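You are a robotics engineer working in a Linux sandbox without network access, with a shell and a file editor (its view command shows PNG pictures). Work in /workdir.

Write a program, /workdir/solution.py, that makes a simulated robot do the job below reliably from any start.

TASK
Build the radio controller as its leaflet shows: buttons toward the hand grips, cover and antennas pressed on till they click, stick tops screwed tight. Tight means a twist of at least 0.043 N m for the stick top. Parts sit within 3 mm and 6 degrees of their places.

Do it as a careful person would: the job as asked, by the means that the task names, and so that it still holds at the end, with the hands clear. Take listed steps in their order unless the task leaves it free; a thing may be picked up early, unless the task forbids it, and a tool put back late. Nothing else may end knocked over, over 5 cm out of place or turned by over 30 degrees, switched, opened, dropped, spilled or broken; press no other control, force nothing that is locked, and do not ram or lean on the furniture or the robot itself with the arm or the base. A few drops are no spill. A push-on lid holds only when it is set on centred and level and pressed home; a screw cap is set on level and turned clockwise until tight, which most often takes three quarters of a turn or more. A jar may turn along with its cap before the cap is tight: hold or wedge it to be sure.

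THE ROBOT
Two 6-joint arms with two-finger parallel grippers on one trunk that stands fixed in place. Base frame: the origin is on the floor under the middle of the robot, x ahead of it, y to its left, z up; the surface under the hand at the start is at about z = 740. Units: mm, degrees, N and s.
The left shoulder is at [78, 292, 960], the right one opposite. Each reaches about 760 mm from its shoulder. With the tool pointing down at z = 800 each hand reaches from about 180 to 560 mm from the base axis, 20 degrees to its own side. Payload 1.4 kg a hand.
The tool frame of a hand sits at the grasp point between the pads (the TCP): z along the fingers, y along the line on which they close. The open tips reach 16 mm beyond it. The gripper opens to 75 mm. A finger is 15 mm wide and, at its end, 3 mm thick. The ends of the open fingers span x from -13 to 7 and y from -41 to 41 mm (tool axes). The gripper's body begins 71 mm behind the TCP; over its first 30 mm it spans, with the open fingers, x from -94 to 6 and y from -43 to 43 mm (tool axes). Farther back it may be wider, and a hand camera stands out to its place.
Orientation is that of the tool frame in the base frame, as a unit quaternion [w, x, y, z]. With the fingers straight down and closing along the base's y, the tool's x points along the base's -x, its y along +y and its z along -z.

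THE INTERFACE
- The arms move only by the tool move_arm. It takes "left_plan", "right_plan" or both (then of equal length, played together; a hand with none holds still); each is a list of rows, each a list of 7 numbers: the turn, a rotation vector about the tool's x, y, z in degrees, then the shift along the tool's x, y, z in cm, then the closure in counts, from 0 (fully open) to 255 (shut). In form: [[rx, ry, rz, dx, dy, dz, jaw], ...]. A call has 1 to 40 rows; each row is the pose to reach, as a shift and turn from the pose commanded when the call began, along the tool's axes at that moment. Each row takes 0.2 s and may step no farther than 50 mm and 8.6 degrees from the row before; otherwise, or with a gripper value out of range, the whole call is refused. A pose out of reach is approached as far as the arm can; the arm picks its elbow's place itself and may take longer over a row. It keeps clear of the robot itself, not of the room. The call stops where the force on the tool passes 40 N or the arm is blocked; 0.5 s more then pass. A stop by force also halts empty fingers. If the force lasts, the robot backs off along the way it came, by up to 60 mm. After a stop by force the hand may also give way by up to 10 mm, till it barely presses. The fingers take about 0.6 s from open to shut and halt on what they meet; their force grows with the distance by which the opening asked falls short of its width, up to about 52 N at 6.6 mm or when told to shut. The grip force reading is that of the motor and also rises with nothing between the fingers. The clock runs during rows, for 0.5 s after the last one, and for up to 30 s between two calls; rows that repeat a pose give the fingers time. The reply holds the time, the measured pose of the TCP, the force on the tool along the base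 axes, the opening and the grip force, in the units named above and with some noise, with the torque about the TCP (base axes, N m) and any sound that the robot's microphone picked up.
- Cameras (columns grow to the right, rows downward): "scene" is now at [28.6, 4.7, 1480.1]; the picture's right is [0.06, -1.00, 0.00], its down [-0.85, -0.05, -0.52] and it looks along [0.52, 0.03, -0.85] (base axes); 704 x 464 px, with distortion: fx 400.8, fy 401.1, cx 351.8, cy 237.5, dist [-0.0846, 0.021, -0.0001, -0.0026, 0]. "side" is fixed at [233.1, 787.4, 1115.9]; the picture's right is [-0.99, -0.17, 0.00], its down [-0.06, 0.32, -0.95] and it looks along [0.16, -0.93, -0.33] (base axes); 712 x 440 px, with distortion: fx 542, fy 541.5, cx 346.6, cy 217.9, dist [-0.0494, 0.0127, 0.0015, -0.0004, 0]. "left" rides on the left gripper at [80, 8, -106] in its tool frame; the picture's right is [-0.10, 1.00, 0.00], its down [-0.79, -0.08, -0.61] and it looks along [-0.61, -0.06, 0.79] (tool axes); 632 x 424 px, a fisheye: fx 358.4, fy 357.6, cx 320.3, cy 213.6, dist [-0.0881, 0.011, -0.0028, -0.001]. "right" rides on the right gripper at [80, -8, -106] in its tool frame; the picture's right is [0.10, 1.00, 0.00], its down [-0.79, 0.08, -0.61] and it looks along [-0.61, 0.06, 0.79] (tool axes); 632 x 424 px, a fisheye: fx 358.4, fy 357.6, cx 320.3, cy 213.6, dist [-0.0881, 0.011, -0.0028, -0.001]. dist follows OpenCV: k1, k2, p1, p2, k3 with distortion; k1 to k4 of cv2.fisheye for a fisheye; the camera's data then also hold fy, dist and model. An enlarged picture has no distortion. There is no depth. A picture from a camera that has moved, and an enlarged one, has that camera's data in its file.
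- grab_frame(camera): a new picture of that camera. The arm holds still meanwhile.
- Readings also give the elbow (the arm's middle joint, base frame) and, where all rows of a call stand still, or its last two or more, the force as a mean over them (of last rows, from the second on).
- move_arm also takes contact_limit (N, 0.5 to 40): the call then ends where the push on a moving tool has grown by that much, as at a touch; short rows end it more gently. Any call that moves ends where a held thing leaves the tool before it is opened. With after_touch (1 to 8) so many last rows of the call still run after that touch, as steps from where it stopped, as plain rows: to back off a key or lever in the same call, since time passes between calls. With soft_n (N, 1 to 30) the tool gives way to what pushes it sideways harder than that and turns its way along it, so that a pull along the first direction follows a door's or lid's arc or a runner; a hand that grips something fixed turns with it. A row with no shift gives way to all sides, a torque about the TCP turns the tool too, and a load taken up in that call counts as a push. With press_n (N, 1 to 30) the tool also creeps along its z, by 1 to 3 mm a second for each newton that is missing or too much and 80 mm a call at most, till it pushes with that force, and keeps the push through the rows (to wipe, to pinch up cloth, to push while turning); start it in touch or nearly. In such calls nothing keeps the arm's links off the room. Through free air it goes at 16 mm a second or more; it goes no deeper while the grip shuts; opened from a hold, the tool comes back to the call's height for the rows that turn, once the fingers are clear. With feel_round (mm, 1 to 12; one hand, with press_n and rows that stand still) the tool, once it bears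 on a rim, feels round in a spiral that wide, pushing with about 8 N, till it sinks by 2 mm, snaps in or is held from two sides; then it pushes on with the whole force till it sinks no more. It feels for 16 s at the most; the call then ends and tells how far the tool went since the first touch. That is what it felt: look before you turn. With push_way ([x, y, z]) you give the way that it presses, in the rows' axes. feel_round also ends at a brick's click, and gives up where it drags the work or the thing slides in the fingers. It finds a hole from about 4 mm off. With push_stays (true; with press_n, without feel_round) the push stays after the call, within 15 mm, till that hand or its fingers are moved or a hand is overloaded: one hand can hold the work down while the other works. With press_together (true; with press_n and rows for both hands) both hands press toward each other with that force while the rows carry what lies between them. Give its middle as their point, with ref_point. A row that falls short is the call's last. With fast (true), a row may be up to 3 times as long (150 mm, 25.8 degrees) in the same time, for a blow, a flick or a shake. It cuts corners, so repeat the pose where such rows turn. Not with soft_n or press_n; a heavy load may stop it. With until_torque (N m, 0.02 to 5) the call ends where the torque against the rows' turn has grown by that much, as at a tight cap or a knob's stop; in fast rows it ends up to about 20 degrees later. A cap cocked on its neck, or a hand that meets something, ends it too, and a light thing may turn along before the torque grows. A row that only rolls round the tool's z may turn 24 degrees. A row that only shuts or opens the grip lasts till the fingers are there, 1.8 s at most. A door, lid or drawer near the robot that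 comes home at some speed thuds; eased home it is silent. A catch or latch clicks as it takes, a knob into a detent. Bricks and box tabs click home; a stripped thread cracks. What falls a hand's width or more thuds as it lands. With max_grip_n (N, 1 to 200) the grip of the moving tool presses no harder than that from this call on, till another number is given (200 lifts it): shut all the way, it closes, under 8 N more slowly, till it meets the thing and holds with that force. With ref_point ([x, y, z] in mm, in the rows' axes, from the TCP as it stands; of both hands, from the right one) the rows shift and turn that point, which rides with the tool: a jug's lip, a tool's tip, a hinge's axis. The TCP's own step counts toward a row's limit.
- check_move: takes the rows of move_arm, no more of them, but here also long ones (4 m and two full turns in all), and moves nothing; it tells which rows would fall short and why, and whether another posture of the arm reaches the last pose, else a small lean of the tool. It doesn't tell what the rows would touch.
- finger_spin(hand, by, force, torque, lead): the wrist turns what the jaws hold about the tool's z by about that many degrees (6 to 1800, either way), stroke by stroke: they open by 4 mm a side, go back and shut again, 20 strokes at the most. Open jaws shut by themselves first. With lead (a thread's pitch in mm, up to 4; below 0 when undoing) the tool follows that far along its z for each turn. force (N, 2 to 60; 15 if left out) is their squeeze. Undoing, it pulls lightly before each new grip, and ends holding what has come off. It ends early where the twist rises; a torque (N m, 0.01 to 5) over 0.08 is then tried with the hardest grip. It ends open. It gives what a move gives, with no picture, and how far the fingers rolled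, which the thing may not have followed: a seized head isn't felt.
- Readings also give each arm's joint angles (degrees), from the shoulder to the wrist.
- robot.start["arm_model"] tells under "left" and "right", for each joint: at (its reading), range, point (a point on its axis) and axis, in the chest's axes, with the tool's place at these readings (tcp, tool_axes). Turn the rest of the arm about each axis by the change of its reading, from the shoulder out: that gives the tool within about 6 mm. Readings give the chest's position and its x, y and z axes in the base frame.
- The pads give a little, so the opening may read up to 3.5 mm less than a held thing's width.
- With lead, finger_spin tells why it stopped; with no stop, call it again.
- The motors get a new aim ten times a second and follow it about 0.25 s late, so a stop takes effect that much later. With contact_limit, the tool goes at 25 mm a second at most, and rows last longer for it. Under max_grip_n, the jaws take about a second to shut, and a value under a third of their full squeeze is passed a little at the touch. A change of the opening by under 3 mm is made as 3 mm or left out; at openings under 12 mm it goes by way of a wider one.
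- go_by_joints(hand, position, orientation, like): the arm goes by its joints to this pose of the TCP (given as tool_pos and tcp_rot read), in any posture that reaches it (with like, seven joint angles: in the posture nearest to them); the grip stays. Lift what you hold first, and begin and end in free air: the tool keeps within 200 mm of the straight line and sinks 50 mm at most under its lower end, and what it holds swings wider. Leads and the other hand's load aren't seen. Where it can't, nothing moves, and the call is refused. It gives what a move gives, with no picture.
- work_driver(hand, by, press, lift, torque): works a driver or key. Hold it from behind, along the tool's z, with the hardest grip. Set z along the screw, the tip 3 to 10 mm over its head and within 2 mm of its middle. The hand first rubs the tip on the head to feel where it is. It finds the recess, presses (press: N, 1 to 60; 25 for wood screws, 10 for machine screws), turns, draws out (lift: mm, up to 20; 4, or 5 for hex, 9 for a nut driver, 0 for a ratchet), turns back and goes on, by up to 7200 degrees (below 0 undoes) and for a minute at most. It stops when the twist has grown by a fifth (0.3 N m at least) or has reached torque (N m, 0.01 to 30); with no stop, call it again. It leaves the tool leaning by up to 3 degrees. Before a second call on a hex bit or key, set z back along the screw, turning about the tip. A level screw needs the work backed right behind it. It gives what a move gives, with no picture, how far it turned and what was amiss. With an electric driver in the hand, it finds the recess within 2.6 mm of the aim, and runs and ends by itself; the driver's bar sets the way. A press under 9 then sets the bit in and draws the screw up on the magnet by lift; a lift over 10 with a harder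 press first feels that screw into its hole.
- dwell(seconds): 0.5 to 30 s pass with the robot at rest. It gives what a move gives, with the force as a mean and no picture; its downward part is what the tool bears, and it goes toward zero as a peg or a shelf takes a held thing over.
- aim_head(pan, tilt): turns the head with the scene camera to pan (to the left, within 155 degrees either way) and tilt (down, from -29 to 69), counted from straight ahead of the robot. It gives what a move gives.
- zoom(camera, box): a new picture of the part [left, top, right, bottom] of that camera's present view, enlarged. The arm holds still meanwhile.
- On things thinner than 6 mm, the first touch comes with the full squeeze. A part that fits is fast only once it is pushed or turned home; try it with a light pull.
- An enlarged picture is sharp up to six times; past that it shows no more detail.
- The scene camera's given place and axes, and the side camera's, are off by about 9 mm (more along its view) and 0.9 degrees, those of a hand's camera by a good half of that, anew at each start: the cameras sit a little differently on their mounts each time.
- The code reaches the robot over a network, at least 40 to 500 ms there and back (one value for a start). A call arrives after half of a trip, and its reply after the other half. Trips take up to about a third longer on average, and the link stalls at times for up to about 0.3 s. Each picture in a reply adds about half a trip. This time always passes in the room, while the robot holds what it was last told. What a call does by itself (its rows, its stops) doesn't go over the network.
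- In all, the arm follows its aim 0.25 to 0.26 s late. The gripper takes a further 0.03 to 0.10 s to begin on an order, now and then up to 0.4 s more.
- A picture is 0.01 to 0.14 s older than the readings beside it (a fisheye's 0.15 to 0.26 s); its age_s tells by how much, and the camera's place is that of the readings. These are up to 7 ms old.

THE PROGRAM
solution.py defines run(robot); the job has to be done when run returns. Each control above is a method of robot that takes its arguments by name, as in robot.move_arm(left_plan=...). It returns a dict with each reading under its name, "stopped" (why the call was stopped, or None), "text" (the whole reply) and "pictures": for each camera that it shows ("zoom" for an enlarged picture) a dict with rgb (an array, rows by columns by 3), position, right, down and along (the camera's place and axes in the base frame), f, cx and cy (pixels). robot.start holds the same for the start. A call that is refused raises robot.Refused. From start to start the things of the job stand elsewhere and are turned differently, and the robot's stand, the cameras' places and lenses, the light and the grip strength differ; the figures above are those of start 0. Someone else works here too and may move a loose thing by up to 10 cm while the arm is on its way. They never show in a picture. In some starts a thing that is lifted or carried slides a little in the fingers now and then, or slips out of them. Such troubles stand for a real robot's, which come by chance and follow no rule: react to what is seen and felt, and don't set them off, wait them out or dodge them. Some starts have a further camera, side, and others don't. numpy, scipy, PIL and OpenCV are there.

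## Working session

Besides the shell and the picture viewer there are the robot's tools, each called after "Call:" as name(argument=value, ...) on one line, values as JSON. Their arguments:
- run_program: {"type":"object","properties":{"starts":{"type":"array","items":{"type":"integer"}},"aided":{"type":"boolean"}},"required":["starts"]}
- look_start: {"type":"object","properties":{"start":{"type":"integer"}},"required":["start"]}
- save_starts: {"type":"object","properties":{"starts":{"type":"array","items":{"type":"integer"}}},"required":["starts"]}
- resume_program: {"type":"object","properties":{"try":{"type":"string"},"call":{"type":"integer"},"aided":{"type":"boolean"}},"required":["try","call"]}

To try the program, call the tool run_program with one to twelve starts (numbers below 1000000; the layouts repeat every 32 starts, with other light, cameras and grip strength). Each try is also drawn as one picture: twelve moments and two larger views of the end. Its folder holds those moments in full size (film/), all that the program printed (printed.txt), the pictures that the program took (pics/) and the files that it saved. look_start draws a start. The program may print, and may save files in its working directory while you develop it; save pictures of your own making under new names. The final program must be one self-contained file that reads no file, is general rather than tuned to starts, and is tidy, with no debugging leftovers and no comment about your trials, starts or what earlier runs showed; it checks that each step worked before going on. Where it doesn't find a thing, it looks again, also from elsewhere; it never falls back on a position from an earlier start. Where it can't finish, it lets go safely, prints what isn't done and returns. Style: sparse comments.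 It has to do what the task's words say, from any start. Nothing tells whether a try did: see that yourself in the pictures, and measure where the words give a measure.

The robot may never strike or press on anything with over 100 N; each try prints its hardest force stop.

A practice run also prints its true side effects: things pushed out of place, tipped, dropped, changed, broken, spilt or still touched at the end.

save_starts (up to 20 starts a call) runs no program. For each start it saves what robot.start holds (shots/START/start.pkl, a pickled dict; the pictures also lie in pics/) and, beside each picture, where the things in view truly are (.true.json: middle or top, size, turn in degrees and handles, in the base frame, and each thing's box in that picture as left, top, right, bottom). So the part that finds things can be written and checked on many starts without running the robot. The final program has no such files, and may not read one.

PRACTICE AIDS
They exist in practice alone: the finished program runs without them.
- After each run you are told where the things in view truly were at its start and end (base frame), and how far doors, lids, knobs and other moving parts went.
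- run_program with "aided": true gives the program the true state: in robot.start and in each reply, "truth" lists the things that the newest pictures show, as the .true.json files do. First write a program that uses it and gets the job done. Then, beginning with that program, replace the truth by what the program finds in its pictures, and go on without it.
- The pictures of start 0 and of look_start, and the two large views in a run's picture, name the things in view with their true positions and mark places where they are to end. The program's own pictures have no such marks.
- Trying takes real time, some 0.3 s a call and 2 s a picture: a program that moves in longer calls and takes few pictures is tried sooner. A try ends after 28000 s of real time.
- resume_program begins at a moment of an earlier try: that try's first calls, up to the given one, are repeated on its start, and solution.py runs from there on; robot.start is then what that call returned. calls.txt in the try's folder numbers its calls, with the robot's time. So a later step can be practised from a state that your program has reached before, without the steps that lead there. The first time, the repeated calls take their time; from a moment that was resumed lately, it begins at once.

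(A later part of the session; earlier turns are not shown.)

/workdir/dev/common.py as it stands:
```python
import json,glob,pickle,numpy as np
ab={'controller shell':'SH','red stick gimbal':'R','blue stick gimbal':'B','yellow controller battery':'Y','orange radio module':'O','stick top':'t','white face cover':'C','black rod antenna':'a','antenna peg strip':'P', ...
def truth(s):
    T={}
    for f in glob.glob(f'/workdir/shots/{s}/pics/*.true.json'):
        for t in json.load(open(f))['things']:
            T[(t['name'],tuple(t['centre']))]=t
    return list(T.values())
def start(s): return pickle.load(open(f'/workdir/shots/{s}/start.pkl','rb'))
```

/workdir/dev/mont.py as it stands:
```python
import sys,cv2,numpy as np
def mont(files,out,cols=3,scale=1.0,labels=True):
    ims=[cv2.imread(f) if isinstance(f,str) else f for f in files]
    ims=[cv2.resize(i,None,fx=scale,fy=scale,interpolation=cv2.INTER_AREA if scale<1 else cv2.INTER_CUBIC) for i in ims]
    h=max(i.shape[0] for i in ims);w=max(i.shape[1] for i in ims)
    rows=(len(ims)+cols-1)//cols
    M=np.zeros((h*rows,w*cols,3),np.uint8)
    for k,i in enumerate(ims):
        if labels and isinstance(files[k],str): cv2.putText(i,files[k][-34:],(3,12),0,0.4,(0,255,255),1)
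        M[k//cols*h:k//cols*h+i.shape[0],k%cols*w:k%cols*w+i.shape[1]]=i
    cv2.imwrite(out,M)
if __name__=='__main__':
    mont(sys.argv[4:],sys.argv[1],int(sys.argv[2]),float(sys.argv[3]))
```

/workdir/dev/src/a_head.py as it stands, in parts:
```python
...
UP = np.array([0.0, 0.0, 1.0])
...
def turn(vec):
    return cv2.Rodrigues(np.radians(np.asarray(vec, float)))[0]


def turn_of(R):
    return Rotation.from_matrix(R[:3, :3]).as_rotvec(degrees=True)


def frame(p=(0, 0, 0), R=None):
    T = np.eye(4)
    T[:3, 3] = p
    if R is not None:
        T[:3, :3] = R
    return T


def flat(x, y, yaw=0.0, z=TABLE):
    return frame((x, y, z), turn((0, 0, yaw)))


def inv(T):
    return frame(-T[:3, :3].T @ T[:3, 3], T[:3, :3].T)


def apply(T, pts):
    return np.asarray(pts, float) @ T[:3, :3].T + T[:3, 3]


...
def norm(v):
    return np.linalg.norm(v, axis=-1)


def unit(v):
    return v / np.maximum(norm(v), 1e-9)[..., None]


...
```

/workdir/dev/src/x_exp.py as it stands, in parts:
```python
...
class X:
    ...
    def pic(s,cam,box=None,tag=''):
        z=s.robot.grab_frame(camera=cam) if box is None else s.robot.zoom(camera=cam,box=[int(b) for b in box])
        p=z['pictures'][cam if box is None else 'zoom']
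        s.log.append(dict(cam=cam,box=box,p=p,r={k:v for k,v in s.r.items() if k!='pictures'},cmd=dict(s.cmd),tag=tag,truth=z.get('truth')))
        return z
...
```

View /workdir/view/m0.png

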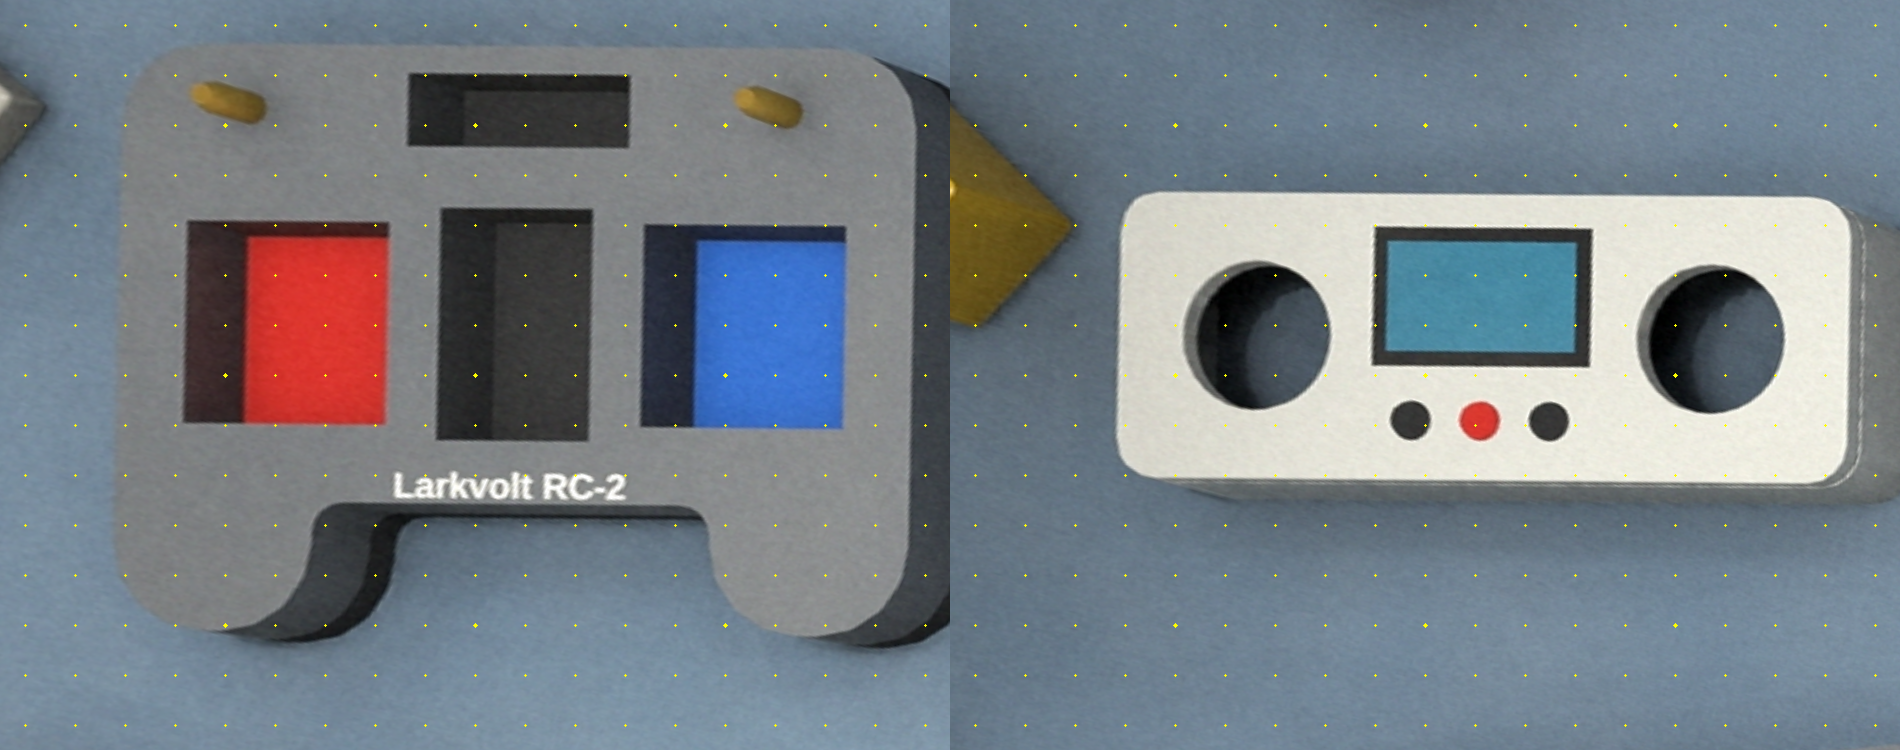

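View /workdir/view/m1.png

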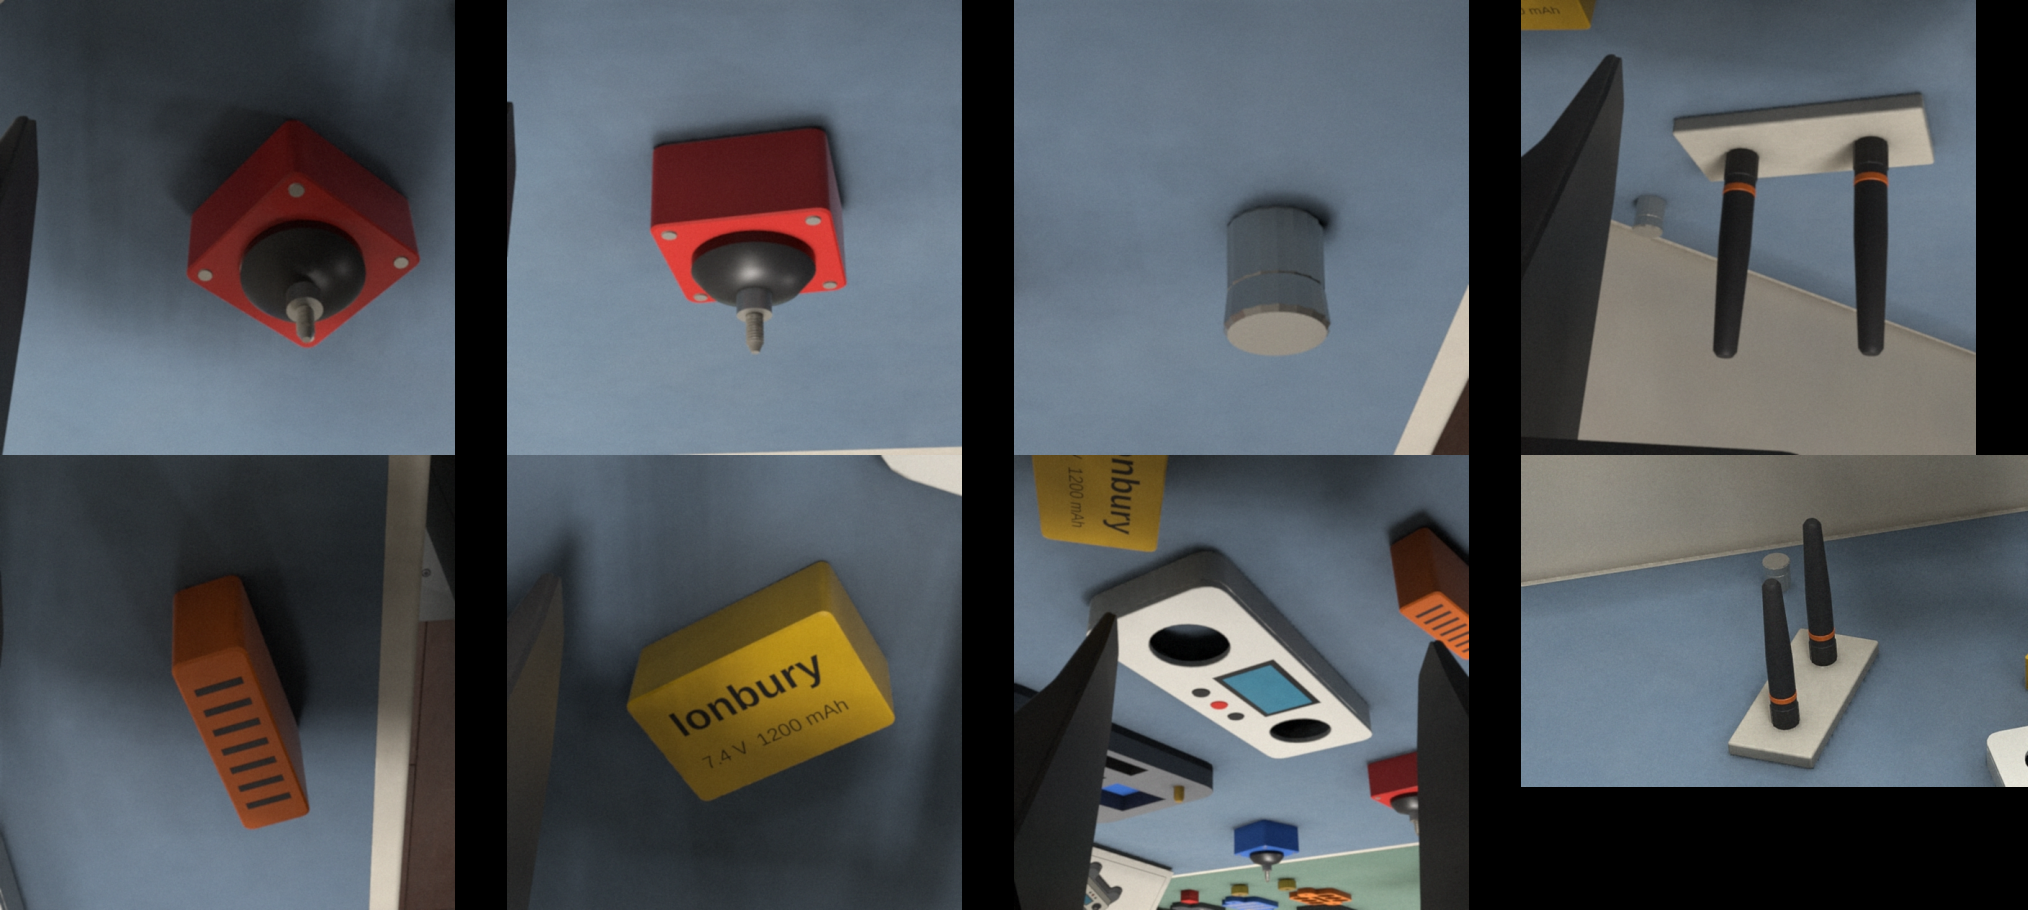

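```bash
cd /workdir/dev
cat > src/b_shapes.py <<'E'


# ------------------------------------------------------------------ shapes

def circle(r, x=0.0, y=0.0, n=32):
    a = np.arange(n) * 2 * np.pi / n
    return np.c_[x + r * np.cos(a), y + r * np.sin(a)]


def arc(x, y, r, first, last, n=7):
    a = np.radians(np.linspace(first, last, n))
    return np.c_[x + r * np.cos(a), y + r * np.sin(a)]


def oblong(w, h, r=0.0, x=0.0, y=0.0):
    corners = ((1, 1), (-1, 1), (-1, -1), (1, -1))
    return np.vstack([arc(x + i * (w / 2 - r), y + j * (h / 2 - r), r, 90 * k, 90 * k + 90, 7 if r else 1)
                      for k, (i, j) in enumerate(corners)])


def at_height(outline, z):
    return np.c_[outline, np.full(len(outline), float(z))]


def along(a, b, pitch):
    n = max(1, int(round(norm(b - a) / pitch)))
    return a + (b - a) * ((np.arange(n) + 0.5) / n)[:, None]


def wall_normals(low, high):
    return unit(np.cross(np.roll(low + high, -1, 0) - low - high, high - low))


def convex(low, z0, high, z1):
    low, high = at_height(low, z0), at_height(high, z1)
    n = wall_normals(low, high)
    return np.vstack([np.c_[n, (n * low).sum(1)], [0, 0, 1, z1], [0, 0, -1, -z0]])


def ray_spans(planes, eye, pts):
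    """Where the rays from eye to pts enter and leave a convex body, as shares of their length."""
    room, rate = planes[:, 3] - planes[:, :3] @ eye, (pts - eye) @ planes[:, :3].T
    t = room / np.where(np.abs(rate) < 1e-9, 1e-9, rate)
    return np.where(rate < -1e-9, t, 0).max(1, initial=0), np.where(rate >= -1e-9, t, 1).min(1, initial=1)


class Shape:
    """Edge points, coloured spots and convex bodies of a thing, with its foot at z = 0."""

    def __init__(self, size, period, pitch):
        self.size, self.period, self.pitch = np.array(size, float), period, pitch
        self.radius = norm(self.size) / 2
        self.middle = np.array([0, 0, size[2] / 2])
        self.edges = np.zeros((0, 14))
        self.spots, self.solids, self.voids = {}, [], []

    def edge(self, a, b, n1, n2, inner=1.0, outer=1.0):
        """`outer` weighs the edge where it is an outline, `inner` where both its faces show."""
        pts = along(np.array(a, float), np.array(b, float), self.pitch)
        share = min(1.0, norm(np.subtract(b, a)) / self.pitch)
        rest = np.r_[unit(np.subtract(b, a)), n1, n2, inner * share, outer * share]
        self.edges = np.vstack([self.edges, np.c_[pts, np.tile(rest, (len(pts), 1))]])

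    def mark(self, outline, z, weight=1.0):
        ring = at_height(outline, z)
        for a, b in zip(ring, np.roll(ring, -1, 0)):
            self.edge(a, b, UP, UP, weight)

    def loft(self, levels, corners=0.0, sides=1.0):
        """Levels run upward, each as (outline, z, inner weight, outer weight)."""
        rings = [at_height(level[0], level[1]) for level in levels]
        up = np.tile(UP, (len(rings[0]), 1))
        faces = [-up] + [wall_normals(a, b) for a, b in zip(rings, rings[1:])] + [up]
        for k, ring in enumerate(rings):
            for i, point in enumerate(ring):
                self.edge(point, ring[(i + 1) % len(ring)], faces[k][i], faces[k + 1][i], *levels[k][2:])
                if k:
                    self.edge(rings[k - 1][i], point, faces[k][i - 1], faces[k][i], corners, sides)

    def solid(self, outline, z0, z1, top=None):
        self.solids.append(convex(outline, z0, outline if top is None else top, z1))

    def void(self, outline, z0, z1):
        self.voids.append(convex(outline, z0, outline, z1))

    def paint(self, colour, outline, z, wall=False):
        pts = at_height(np.array(outline, float), z)
        normals = np.tile(UP, (len(pts), 1))
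        if wall:
            normals = np.repeat(wall_normals(pts, pts + UP), 3, 0)
            step = np.roll(pts, -1, 0) - pts
            pts = (pts[:, None] + step[:, None] * np.array([0.15, 0.5, 0.85])[:, None]).reshape(-1, 3)
        self.spots[colour] = np.vstack([self.spots.get(colour, np.zeros((0, 6))), np.c_[pts, normals]])

    def hides(self, eye, pts):
        gaps = [ray_spans(v, eye, pts) for v in self.voids]
        depth = np.zeros(len(pts))
        for body in self.solids:
            t0, t1 = ray_spans(body, eye, pts)
            depth += np.maximum(t1 - t0, 0) - sum(np.maximum(np.minimum(t1, b) - np.maximum(t0, a), 0) for a, b in gaps)
        return depth * norm(pts - eye) > 0.6

    def outline(self, eye):
        """Edge points, tangents and weights that show from eye."""
        e = self.edges
        sight = unit(eye - e[:, :3])
        first, second = (sight * e[:, 6:9]).sum(1) > 0, (sight * e[:, 9:12]).sum(1) > 0
        weight = np.where(first & second, e[:, 12], np.where(first | second, e[:, 13], 0))
        keep = np.flatnonzero(weight > 0)
        keep = keep[~self.hides(eye, e[keep, :3])]
        return e[keep, :3], e[keep, 3:6], weight[keep]

    def spots_from(self, eye):
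        out = {}
        for colour, s in self.spots.items():
            pts = s[(unit(eye - s[:, :3]) * s[:, 3:]).sum(1) > 0.2, :3]
            out[colour] = pts[~self.hides(eye, pts)]
        return out
E
cat > pmodels.py <<'E'
def p_shell(top=56,bot=-62,notch=-36,nx=40,rc=16,rg=19,rn=6,H=16,floor=6,gx=46,gw=40.8,bw=30.8,bh=46.8,my=43,mw=44.8,mh=14.8,px=54,py=43,pr=3.2,pz=23,pt=25,ptr=2,by=0):
    s=Shape((160,118,25),360,2.0)
    half=np.vstack([arc(nx-rn,notch-rn,rn,90,0),arc(nx+rg,bot+rg,rg,180,270),arc(80-rg,bot+rg,rg,270,360),arc(80-rc,top-rc,rc,0,90)])
    o=np.vstack([half,half[::-1]*[-1,1]])
    s.mark(o,H); s.loft([(o,0,0,0.3),(o,floor,0.3,0),(o,H,0,0)],sides=0.3)
    s.solid(oblong(160,top-notch,rc,0,(top+notch)/2),0,H)
    for i in (-1,1):
        s.solid(oblong(80-nx,80,rg,i*(80+nx)/2,bot+40),0,H)
        s.loft([(circle(pr,i*px,py,24),H,1,1),(circle(pr,i*px,py,24),pz,0,1),(circle(ptr,i*px,py,24),pt,0,1)]); s.solid(circle(pr,i*px,py,8),H,pz+1)
    for k in (oblong(gw,gw,0,-gx),oblong(gw,gw,0,gx),oblong(bw,bh,0,0,by),oblong(mw,mh,0,0,my)):
        s.mark(k,H); s.void(k,floor,H+1)
    for k in (oblong(gw,gw,0,-gx),oblong(gw,gw,0,gx)): s.mark(k,floor)
    for c,i in (('red',-1),('blue',1)): s.paint(c,np.vstack([circle(16,i*gx,0,12),circle(8,i*gx,0,6)]),floor)
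    return s
def p_cover(W=58,rc=8,H=14,hx=46,hy=0,hr=15,fw=44,fh=28,fy=8,sw=38,sh=23,sy=8,br=4,bx=14,by=-17,dz=0.2):
    s=Shape((148,58,14),360,2.0); o=oblong(148,W,rc)
    s.loft([(o,0,0,0.5),(o,H,1,1)]); s.solid(o,0,H)
    for i in (-1,1): s.mark(circle(hr,i*hx,hy),H)
    s.mark(oblong(fw,fh,0,0,fy),H+dz); s.mark(oblong(sw,sh,0,0,sy),H+dz)
    for i in (-1,0,1): s.mark(circle(br,i*bx,by,16),H+dz)
    s.paint('white',[(x,y) for x in (-68,-26,26,68) for y in (-20,0,20)],H)
    return s
def block(s,w,h,H,r,b,c):
    o,i=oblong(w,h,r),oblong(w-2*b,h-2*b,r-b)
    s.loft([(i,0,0,1),(o,b,0,1),(o,H-b,0,1),((o+i)/2,H-b/2,0.5,0),(i,H,0,1)]); s.solid(oblong(w-b,h-b,r)[::2],b,H-b/2)
    for z in (0.25,0.75): s.paint(c,oblong(w,h),H*z,True)
def p_gimbal(H=21,r=2.5,b=0.6,sx=15.5,sr=2,sz=0.2,dr=14.5,d0=2.5,d1r=12,d1=6.5,d2r=8,d2=9.5,cz=11,cr=4,ct=36,tr=2,tz=43,T=45,c='red'):
    s=Shape((40,40,45),90,1.5); block(s,40,40,H,r,b,c)
    for x,y in oblong(2*sx,2*sx): s.mark(circle(sr,x,y,12),H+sz)
    s.loft([(circle(dr),H,1,1),(circle(dr),H+d0,0,1),(circle(d1r),H+d1,0,1),(circle(d2r),H+d2,0,1),(circle(cr),H+cz,0.5,1),(circle(cr),ct,0.5,1)])
    s.loft([(circle(tr,n=16),ct,0,0),(circle(tr,n=16),tz,0,1),(circle(1,n=16),T,0,1)])
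    s.solid(circle(dr,n=16),H,H+d0);s.solid(circle(dr,n=16),H+d0,H+d1,circle(d1r,n=16));s.solid(circle(d1r,n=16),H+d1,H+cz,circle(cr,n=16)); s.solid(circle(cr,n=8),H,ct); s.solid(circle(tr,n=8),H,T-1)
    s.paint(c,circle(17.5,n=12),H)
    return s
def p_battery(w=30,H=21,r=2,b=0.6):
    s=Shape((30,46,21),180,1.5); block(s,w,46,H,r,b,'yellow'); s.paint('yellow',[(x,y) for x in(-12,12) for y in (-19,-7,7,19)],H); return s
def p_module(h=14,H=26,r=2,b=0.6,sp=5,sw=1.6,sh=9,sz=0.1):
    s=Shape((44,14,26),180,1.5); block(s,44,h,H,r,b,'orange'); s.paint('orange',[(x,y) for x in(-19,19) for y in (-4,0,4)],H)
    for i in range(-3,4): s.mark(oblong(sw,sh,0,i*sp),H+sz,0.6)
    return s
def p_top(r0=7,z0=10,r1=6.7,z2=16,r3=7,H=17):
    s=Shape((15,15,17),0,1.0); s.loft([(circle(r0),0,0,1),(circle(r0),z0,0.3,1),(circle(r1),z0+0.3,0,0),(circle(7.5),z2,0.3,1),(circle(r3),H,1,1)]); s.solid(circle(6.6,n=16),0,H)
    s.paint('grey',circle(4,n=6),H); return s
def p_rod(s,x,z,r0=6.5,z0=10,r1=7,za=14,zb=17,r2=7,z2=30,r3=4.6,z3=81,r4=3,H=84):
    c=lambda r:circle(r,x)
    s.loft([(c(r0),z,0,1),(c(r0),z+z0,0,1),(c(r1),z+za,1,1),(c(r1),z+zb,1,1),(c(r2),z+z2,0,1),(c(r3),z+z3,0,1),(c(r4),z+H,0,1)])
    s.solid(circle(r0,x,0,16),z,z+z2); s.solid(circle(r2,x,0,16),z+z2,z+z3,circle(r3,x,0,16))
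    for k in (5,25,40,55,70): s.paint('black',circle(7.1-max(k-30,0)*0.04,x,0,8),z+k,True)
def p_strip(h=44,T=8,b=0.5,ax=27.3,r0=6.5,z0=10,r1=6.8,za=14,zb=17,r2=7,z2=30,r3=4.6,z3=81,r4=3,H=84):
    s=Shape((100,44,90),180,2.0); block(s,100,h,T,0.8,b,'white'); s.spots={}
    s.paint('white',[(x,y) for x in(-44,-12,0,12,44) for y in (-16,0,16)],T)
    for i in (-1,1): p_rod(s,i*ax,T,r0,z0,r1,za,zb,r2,z2,r3,z3,r4,H)
    return s
E
cat > src/d_vision.py <<'E'


# ------------------------------------------------------------------ vision

def ramp(x, zero, one):
    return np.clip((x - zero) / (one - zero), 0, 1)


def nudge(T, d):
    """T shifted by d[:3] mm and turned by d[3:] degrees in its own axes."""
    return T @ frame(d[:3], turn(d[3:]))


def offset(A, B):
    D = inv(A) @ B
    return np.r_[D[:3, 3], turn_of(D)]


def carry(T):
    """Matrix that restates a small nudge of a frame as the nudge of a frame T that rides on it."""
    Rt = T[:3, :3].T
    M = np.kron(np.eye(2), Rt)
    M[:3, 3:] = np.radians(Rt @ np.cross(np.eye(3), T[:3, 3]).T)
    return M


def pose_of_picture(pic):
    return frame(pic['position'], Rotation.from_matrix(np.c_[pic['right'], pic['down'], pic['along']]).as_matrix())


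class Fit:
    """A shape's pose in a camera's frame, with the evidence for it."""

    def __init__(self, T, root, rest, edges, colour, seen, scatter):
        self.T, self.root, self.rest = T, root, rest
        self.edges, self.colour, self.seen, self.scatter = edges, colour, seen, scatter
        self.score = edges + 0.5 * colour

    def misfit(self, T):
        return self.root @ offset(self.T, T) - self.rest


class View:
    """An enlarged picture, in which shapes are sought and fitted."""

    def __init__(self, pic):
        self.rgb = np.ascontiguousarray(pic['rgb'])
        self.f, self.centre = float(pic['f']), np.array([pic['cx'], pic['cy']], float)
        self.size = np.array(self.rgb.shape[1::-1])
        soft = cv2.GaussianBlur(self.rgb.astype(np.float32), (0, 0), 0.8)
        self.tone = cv2.transform(soft, np.array([[0.33, 0.45, 0.22], [0.9, -0.9, 0], [0.5, 0.5, -1]], np.float32))
        self.hsv = cv2.cvtColor(soft / 255, cv2.COLOR_RGB2HSV)
        self.maps, self.slopes = {}, None

    def pixels(self, pts):
        return pts[..., :2] / np.maximum(pts[..., 2:], 1.0) * self.f + self.centre

    def rays(self, uv):
        uv = (np.asarray(uv, float) - self.centre) / self.f
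        return np.concatenate([uv, np.ones_like(uv[..., :1])], -1)

    def inside(self, uv, rim=3):
        return ((uv > rim) & (uv < self.size - 1 - rim)).all(-1)

    def colour(self, name):
        if name not in self.maps:
            hue, sat, val = cv2.split(self.hsv)
            if name in HUES:
                mid, near, far, least = HUES[name]
                m = ramp(np.abs((hue - mid + 180) % 360 - 180), far, near) * ramp(sat, least - 0.12, least)
                m *= ramp(val * sat, 0.03, 0.07)
            else:
                mat = (np.abs(hue - 212) < 25) & (sat > 0.12) & (sat < 0.55)
                level = float(np.median(val[mat] if mat.mean() > 0.03 else val))
                pale = np.maximum(ramp(sat, 0.25, 0.15), ramp(np.abs(hue - 212), 40, 80) * ramp(sat, 0.45, 0.33))
                m = {'black': ramp(val / level, 0.62, 0.42), 'grey': pale * ramp(val / level, 0.35, 0.55),
                     'white': pale * ramp(val / level, 0.7, 1.0)}[name]
            self.maps[name] = m.astype(np.float32)
        return self.maps[name]

    def slope(self, k):
        """Clearness of edges across the k-th of eight directions."""
        if self.slopes is None:
            gx, gy = (cv2.Sobel(self.tone, cv2.CV_32F, i, 1 - i) / 8 for i in (1, 0))
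            scale = 1 / (faintest(self.tone[..., 0]) ** 2)
            self.slopes = [(a * b).sum(2) * scale for a, b in ((gx, gx), (gx, gy), (gy, gy))]
        if k not in self.maps:
            (xx, xy, yy), c, s = self.slopes, np.cos(k * np.pi / 8), np.sin(k * np.pi / 8)
            power = xx * c * c + 2 * xy * c * s + yy * s * s
            self.maps[k] = ((power / (xx + yy + 1.5)) ** 2).astype(np.float32)
        return self.maps[k]

    def clear(self, pts, others):
        keep = self.inside(self.pixels(pts)) & (pts[:, 2] > 15)
        for shape, T in others:
            back = inv(T)
            keep[keep] = ~shape.hides(back[:3, 3], apply(back, pts[keep]))
        return keep

    def features(self, shape, T, others):
        eye = inv(T)[:3, 3]
        pts, tangents, weight = shape.outline(eye)
        keep = self.clear(apply(T, pts), others)
        spots = {c: p[self.clear(apply(T, p), others)] for c, p in shape.spots_from(eye).items()}
        return pts[keep], tangents[keep], weight[keep], spots, weight[keep].sum() / max(weight.sum(), 1e-6)

    def lines(self, T, pts, tangents):
        uv = self.pixels(apply(T, pts))
        run = self.pixels(apply(T, pts + 0.1 * tangents)) - uv
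        return uv, unit(run)[:, ::-1] * [1, -1], norm(run) * 10

    def search(self, shape, T, reach, others=()):
        """Slide the shape over the picture by up to `reach` mm. Returns the best score and pose."""
        pts, tangents, weight, spots, _ = self.features(shape, T, others)
        if len(pts) < 10:
            return 0.0, T
        uv, normal, length = self.lines(T, pts, tangents)
        weight = weight * length / (weight * length).sum()
        middle = apply(T, pts.mean(0))
        scale = self.f / middle[2]
        cell = int(max(1, min(round(reach * scale / 14), round(shape.radius * scale / 22))))
        n = int(min(np.ceil(reach * scale / cell), 90))
        sector = np.round(np.arctan2(normal[:, 1], normal[:, 0]) * 8 / np.pi).astype(int) % 8
        layers = [(k, uv[sector == k], weight[sector == k]) for k in range(8)]
        count = sum(map(len, spots.values()))
        layers += [(c, self.pixels(apply(T, p)), np.full(len(p), 0.6 / max(count, 1))) for c, p in spots.items()]
        total = np.zeros((2 * n + 1, 2 * n + 1), np.float32)
        for key, where, share in layers:
            if len(where):
                padded = cv2.copyMakeBorder(self.coarse(key, cell), n, n + 1, n, n + 1, cv2.BORDER_CONSTANT)
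                for (u, v), w in zip(((where + 0.5) // cell).astype(int), share):
                    total += np.float32(w) * padded[v:v + 2 * n + 1, u:u + 2 * n + 1]
        steps = np.arange(-n, n + 1) / n
        total -= 0.02 * (steps ** 2 + steps[:, None] ** 2)
        v, u = np.unravel_index(total.argmax(), total.shape)
        return float(total[v, u]), frame(np.array([u - n, v - n, 0]) * cell / scale) @ T

    def coarse(self, key, cell):
        if (key, cell) not in self.maps:
            if isinstance(key, str):
                m = self.colour(key)
            else:
                m = cv2.dilate(cv2.blur(self.slope(key), (3, 3)), np.ones((cell | 1, cell | 1), np.uint8))
            w, h = self.size // cell
            self.maps[key, cell] = cv2.resize(m[:h * cell, :w * cell], (int(w), int(h)), interpolation=cv2.INTER_AREA)
        return self.maps[key, cell]

    def crossings(self, uv, normal, reach):
        """For each point the four clearest edges along its normal: their distances in px and their clearness."""
        steps = np.arange(-reach - 2, reach + 3)
        grid = uv[:, None, None] + normal[:, None, None] * steps[:, None, None] \
            + (normal[:, ::-1] * [1, -1])[:, None, None] * np.array([-2.0, 0, 2])[:, None]
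        grid = grid.reshape(len(uv), -1, 2).astype(np.float32)
        band = cv2.remap(self.tone, grid, None, cv2.INTER_LINEAR, borderMode=cv2.BORDER_REPLICATE)
        band = band.reshape(len(uv), len(steps), 3, 3)
        line = band.mean(2)
        slope = norm(line[:, 2:] - line[:, :-2]) / 2
        before, here, after = slope[:, :-2], slope[:, 1:-1], slope[:, 2:]
        askew = norm(band[:, 2:-2, 2] - band[:, 2:-2, 0]) / 4
        clearness = here ** 2 / (here ** 2 + faintest(line[:, 2:-2, 0]) ** 2 + 6 * askew ** 2)
        clearness *= (here >= before) & (here > after)
        place = steps[2:-2] + 0.5 * (before - after) / np.minimum(before - 2 * here + after, -1e-6)
        best = np.argsort(-clearness * np.sqrt(here), 1)[:, :4]
        place, clearness = np.take_along_axis(place, best, 1), np.take_along_axis(clearness, best, 1)
        return np.clip(place, -reach - 1, reach + 1), clearness ** 2

    def fit(self, shape, T, prior, spread, others=(), slack=2.5):
        """Draw the shape's edges onto the picture's, from up to `slack` mm off, with a prior pose and covariance."""
        stiffness = np.linalg.inv(spread + np.eye(6) * 1e-6)
        scale = self.f / max(apply(T, shape.middle)[2], 30)
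        finest = max(0.6, 0.16 * scale)
        for width in np.geomspace(max(slack * scale / 2, finest), finest, 4):
            pts, tangents, weight, spots, seen = self.features(shape, T, others)
            if len(pts) < 10:
                return None
            uv0, normal, length = self.lines(T, pts, tangents)
            weight = weight * np.minimum(length / scale, 1)
            place, clearness = self.crossings(uv0, normal, int(min(2.5 * width + 2, 40)))
            # Neighbouring points share their errors, so that all together count as a few.
            trust = min(1.0, 16 / weight.sum()) / max(0.25, 0.07 * scale, width / 4) ** 2
            for _ in range(5):
                cam = apply(T, pts)
                miss = place - ((self.pixels(cam) - uv0) * normal).sum(1)[:, None]
                like = clearness * np.exp(-0.5 * (miss / width) ** 2)
                pick = like.argmax(1)[:, None]
                miss, like = np.take_along_axis(miss, pick, 1)[:, 0], np.take_along_axis(like, pick, 1)[:, 0]
                pull = np.c_[normal, -(normal * cam[:, :2]).sum(1) / cam[:, 2]] * (self.f / cam[:, 2:]) @ T[:3, :3]
                J = np.c_[pull, np.radians(np.cross(pts, pull))]
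                if not shape.period:
                    J[:, 5] = 0
                w = weight * like * trust
                info, push = J.T @ (J * w[:, None]), J.T @ (w * miss)
                step = np.linalg.solve(info + stiffness, push + stiffness @ offset(T, prior))
                T = nudge(T, step)
        values, axes = np.linalg.eigh(info)
        values = np.sqrt(np.maximum(values, 1e-9))
        rest = axes.T @ (push - info @ step) / values * (values > 1e-3)
        near = np.sqrt(like * np.exp(0.25 * np.minimum(miss / width, 6).clip(-6) ** 2))
        scatter = np.sqrt((w * miss ** 2).sum() / max(w.sum(), 1e-9)) / scale
        self.last = pts, uv0, normal, miss, like, weight
        return Fit(T, values[:, None] * axes.T, rest, float(np.average(near, weights=weight)),
                   self.colour_match(T, spots), seen, scatter)

    def colour_match(self, T, spots):
        found = []
        for name, pts in spots.items():
            u, v = np.clip(np.round(self.pixels(apply(T, pts))), 0, self.size - 1).astype(int).T
            found.extend(self.colour(name)[v, u])
        return float(np.mean(found)) if found else 1.0


HUES = {'red': (358, 11, 18, 0.5), 'orange': (21, 9, 16, 0.6), 'yellow': (47, 10, 17, 0.55),
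        'blue': (219, 14, 22, 0.58), 'teal': (196, 12, 20, 0.45)}


def faintest(level):
    """Slope, in grey levels a pixel, of an edge that just stands out of the grain."""
    return 1.2 + 0.008 * level
E
cat > vis.py <<'E'
def overlay(view,items,im=None,gamma=0.7):
    if im is None: im=(255*(view.rgb[...,::-1]/255.)**gamma).astype(np.uint8).copy()
    for k,(shape,T) in enumerate(items):
        pts=view.features(shape,T,[o for j,o in enumerate(items) if j!=k])[0]
        for u,v in view.pixels(apply(T,pts)): cv2.circle(im,(int(round(u*16)),int(round(v*16))),10,(0,255,0),-1,cv2.LINE_AA,4)
    return im
E
cat > t1.py <<'E'
for f in ('src/a_head.py','src/x_exp.py','src/b_shapes.py','src/d_vision.py','pmodels.py','vis.py'): exec(open(f).read())
from mont import mont
from common import truth
from functools import partial
PM={'controller shell':p_shell,'white face cover':p_cover,'red stick gimbal':p_gimbal,'blue stick gimbal':partial(p_gimbal,c='blue'),'yellow controller battery':p_battery,'orange radio module':p_module,'stick top':p_top,'antenna peg strip':p_strip}
def tpose(t):
    T=flat(*t['centre'][:2],t['yaw'])
    return T@frame((0,3,0)) if t['name']=='controller shell' else T
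if __name__=='__main__':
    SH={k:f() for k,f in PM.items()}; out=[]; ims=[]
    for run,s in (('007',31),('007',23),('005',28)):
        L=pickle.load(open(f'../runs/{run}_start{s}/log.pkl','rb'))
        tr={}
        for t in truth(s): tr.setdefault(t['name'],[]).append(t)
        for i,l in enumerate(L):
            n=l['tag'] or 'controller shell'
            if n not in SH or l['box'] is None: continue
            v=View(l['p']); C=pose_of_picture(l['p']); sh=SH[n]; t0=time.time()
            c=[t for t in l['truth'] if t['name']==n] or tr[n]
            t=min(c,key=lambda t:norm(v.pixels(apply(inv(C),t['centre']))-v.size/2))
            T=inv(C)@tpose(t)
            sc,T1=max((v.search(sh,nudge(T,np.array([0,0,0,0,0,y])),25) for y in (-4,0,4)),key=lambda a:a[0])
            f=v.fit(sh,T1,T1,np.diag([10,10,10,4,4,4.])**2,slack=4)
            if f is None: print(s,i,n,'none'); continue
            f=v.fit(sh,f.T,f.T,np.diag([10,10,10,4,4,4.])**2,slack=2)
            if f.edges<0.5: print(s,i,l['cam'],n[:8],f'{sc:.2f} e{f.edges:.2f} c{f.colour:.2f} seen{f.seen:.2f} sc{f.scatter:.2f}',offset(T,f.T),f'{time.time()-t0:.2f}s')
            out.append(dict(s=s,i=i,n=n,l=l,T=f.T,e=f.edges,W=tpose(t)))
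            if s==31 and i in (0,2,4,12,14,18,23,29,30,31,34,36): ims.append(overlay(v,[(sh,f.T)]))
    print(len(out)); pickle.dump(out,open('fits.pkl','wb')); mont(ims,'../view/m0.png',4,0.7)
E
time python3 t1.py
```

```text
31 9 side yellow c 0.32 e0.21 c0.05 seen1.00 sc0.14 [  4.26  17.08   8.06   5.86 -13.77 -10.6 ] 0.06s
31 11 side orange r 0.16 e0.26 c0.00 seen1.00 sc0.12 [ -5.11  23.18   8.17   0.31 -20.66  -0.39] 0.07s
31 13 side stick to 0.76 e0.34 c0.71 seen1.00 sc0.05 [  6.99 -12.19   2.31   0.05  -0.37  -4.  ] 0.05s
23 21 right controll 0.99 e0.31 c0.97 seen1.00 sc0.16 [ 12.57  -1.5  -12.4   -0.4   -0.67   6.29] 0.13s
94
real	0m11.419s
user	0m11.034s
sys	0m0.527s
```

View /workdir/view/m0.png

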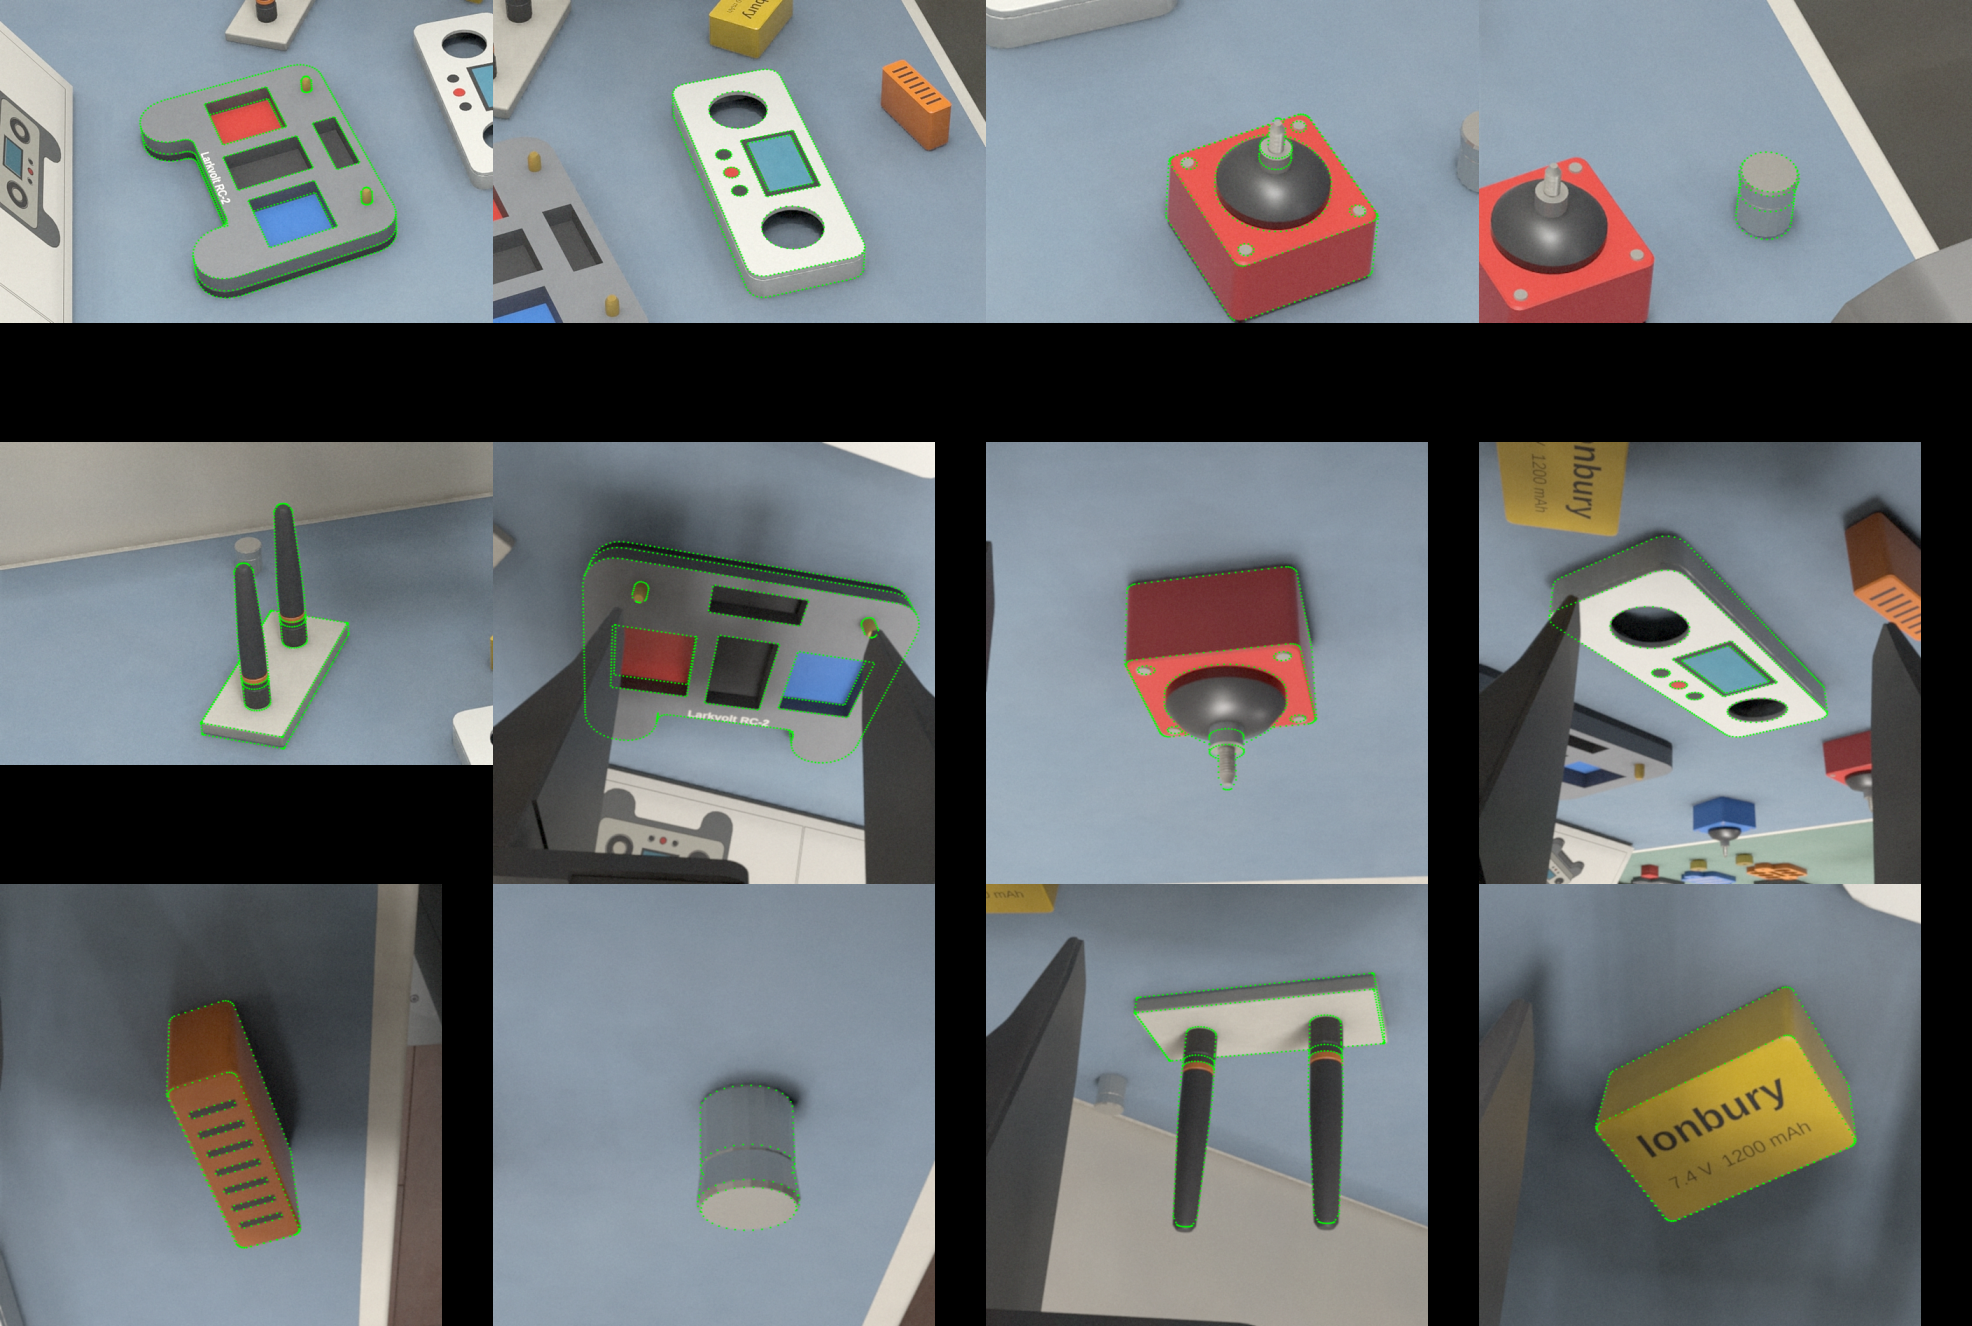

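```bash
cd /workdir/dev; python3 - <<'E'
s=open('src/b_shapes.py').read()
s=s.replace("self.solids.append(convex(outline, z0, outline if top is None else top, z1))","self.solids.append(convex(outline, z0, outline if top is None else top, z1) - [0, 0, 0, 0.15])")
s=s.replace("self.voids.append(convex(outline, z0, outline, z1))","self.voids.append(convex(outline, z0, outline, z1) + [0, 0, 0, 0.15])")
s=s.replace("norm(pts - eye) > 0.6","norm(pts - eye) > 0.1")
open('src/b_shapes.py','w').write(s)
E
sed -i 's/za=14,zb=17/za=17,zb=20/g; s/def p_top(r0=7,z0=10/def p_top(r0=7,z0=11/' pmodels.py
cat > t2.py <<'E'
from t1 import *
import inspect,sys
from scipy.spatial import cKDTree
def refine(n,f,views,fixed=(),iters=7,start={}):
    P={k:float(p.default) for k,p in inspect.signature(f).parameters.items() if not isinstance(p.default,str) and k not in fixed}; P.update(start); P0=np.array(list(P.values()))
    for it in range(iters):
        sh=f(**P); D=[]
        for k in P:
            for e in (1e-4,-1e-4):
                s2=f(**{**P,k:P[k]+e})
                if len(s2.edges)==len(sh.edges): break
            D.append((s2.edges[:,:3]-sh.edges[:,:3])/e if len(s2.edges)==len(sh.edges) else 0*sh.edges[:,:3])
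        D=np.stack(D,-1); tree=cKDTree(sh.edges[:,:3]); A=np.eye(len(P))*1.0; b=A@(P0-list(P.values())); st=[]
        for d in views:
            v=d['v']; oth=d.get('others',()); r=v.fit(sh,d['T'],d.get('T0',d['T']),d.get('S',np.diag([10,10,10,4,4,4.])**2),oth,slack=1.5)
            if r is None or r.edges<0.45: continue
            d['T']=T=r.T; st.append((r.edges,r.scatter,r.colour))
            pts,tan,w,_,_=v.features(sh,T,oth); uv,nr,ln=v.lines(T,pts,tan); scale=v.f/apply(T,sh.middle)[2]
            width=max(0.8,scale*[1,0.7,0.5,0.35,0.25,0.2,0.2,0.2,0.2,0.2][it]); pl,cl=v.crossings(uv,nr,int(2.5*width+2))
            like=cl*np.exp(-.5*(pl/width)**2); pk=like.argmax(1)[:,None]; miss=np.take_along_axis(pl,pk,1)[:,0]; w=w*np.take_along_axis(like,pk,1)[:,0]
            cam=apply(T,pts); pull=np.c_[nr,-(nr*cam[:,:2]).sum(1)/cam[:,2]]*(v.f/cam[:,2:])@T[:3,:3]
            J=np.c_[pull,np.radians(np.cross(pts,pull))]; K=np.einsum('ni,nik->nk',pull,D[tree.query(pts)[1]])
            S=np.linalg.inv(d['S']) if 'S' in d else 1e-3*np.eye(6); g=S@offset(T,d['T0']) if 'S' in d else 0
            H=np.linalg.inv(J.T@(J*w[:,None])+S); B=K.T@(J*w[:,None])
            A+=K.T@(K*w[:,None])-B@H@B.T; b+=K.T@(w*miss)-B@H@(J.T@(w*miss)+g)
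        for k,dv in zip(list(P),np.linalg.solve(A,b)): P[k]+=float(np.clip(dv,-1,1))
    print(n,len(st),np.mean(st,0),' '.join(f'{k}={v:.2f}'+(f'(±{e:.1f})' if e>0.1 else '') for (k,v),e in zip(P.items(),np.sqrt(np.diag(np.linalg.inv(A))))))
    return P
if __name__=='__main__':
    F=pickle.load(open('fits.pkl','rb'))
    for n,f in PM.items():
        if len(sys.argv)>1 and not any(a in n for a in sys.argv[1:]): continue
        V=[dict(d,v=View(d['l']['p'])) for d in F if d['n']==n and d['e']>0.5]
        refine(n,f,V)
E
python3 t1.py; time python3 t2.py
```

```text
31 9 side yellow c 0.32 e0.21 c0.05 seen1.00 sc0.14 [  4.26  17.08   8.06   5.86 -13.77 -10.6 ] 0.06s
31 11 side orange r 0.16 e0.26 c0.00 seen1.00 sc0.12 [ -5.11  23.18   8.17   0.31 -20.66  -0.39] 0.06s
31 13 side stick to 0.76 e0.34 c0.71 seen1.00 sc0.05 [  6.61 -12.35   2.13   0.18  -0.37  -4.  ] 0.05s
23 21 right controll 0.99 e0.31 c0.95 seen1.00 sc0.17 [ 12.23  -2.05 -12.09  -0.38  -0.55   6.29] 0.15s
94
controller shell 31 [0.82 0.13 0.93] top=56.03 bot=-61.93 notch=-35.79 nx=39.93 rc=16.51 rg=18.39 rn=7.04(±0.1) H=15.89 floor=4.92 gx=45.99 gw=40.53 bw=30.46 bh=46.45 my=42.99 mw=44.40 mh=14.42 px=53.99 py=43.01 pr=3.01 pz=22.36(±0.3) pt=24.69(±0.2) ptr=2.09(±0.2) by=0.01
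white face cover 8 [0.9  0.07 0.95] W=58.04 rc=8.03 H=14.24 hx=46.03 hy=0.01 hr=14.99 fw=44.09 fh=28.04 fy=8.02 sw=38.25 sh=22.28 sy=8.00 br=3.96 bx=14.02 by=-17.01 dz=0.43
red stick gimbal 11 [0.89 0.06 1.  ] H=20.66 r=3.35 b=0.19 sx=15.98 sr=1.76 sz=0.55 dr=14.21 d0=3.58 d1r=10.96(±0.1) d1=7.31(±0.1) d2r=7.70(±0.9) d2=8.94(±0.5) cz=9.40 cr=4.03 ct=34.99 tr=1.99 tz=41.71(±0.2) T=43.85
blue stick gimbal 11 [0.88 0.07 0.96] H=20.80 r=3.36 b=0.29 sx=15.96 sr=1.75 sz=0.50 dr=14.22 d0=3.49 d1r=10.97(±0.1) d1=7.25(±0.1) d2r=7.67(±0.9) d2=8.83(±0.5) cz=9.38 cr=4.02 ct=35.09 tr=1.98 tz=41.69(±0.2) T=43.94
yellow controller battery 7 [0.91 0.03 0.91] w=30.04 H=19.42 r=2.06 b=-0.01
orange radio module 6 [0.95 0.03 0.96] h=14.02 H=24.47 r=2.15 b=-0.00 sp=4.99 sw=1.65 sh=9.02 sz=0.55
stick top 7 [0.74 0.05 1.  ] r0=7.04 z0=10.59 r1=7.18 z2=15.60 r3=7.11 H=16.68
antenna peg strip 9 [0.83 0.09 0.93] h=44.52 T=8.05 b=0.87 ax=26.90 r0=6.81 z0=10.83(±0.7) r1=6.06(±0.6) za=17.10(±1.0) zb=20.08(±1.0) r2=6.65 z2=32.16(±0.8) r3=4.48 z3=81.78(±0.2) r4=3.04(±0.2) H=84.04(±0.2)
real	0m35.940s
user	0m35.831s
sys	0m0.412s
```

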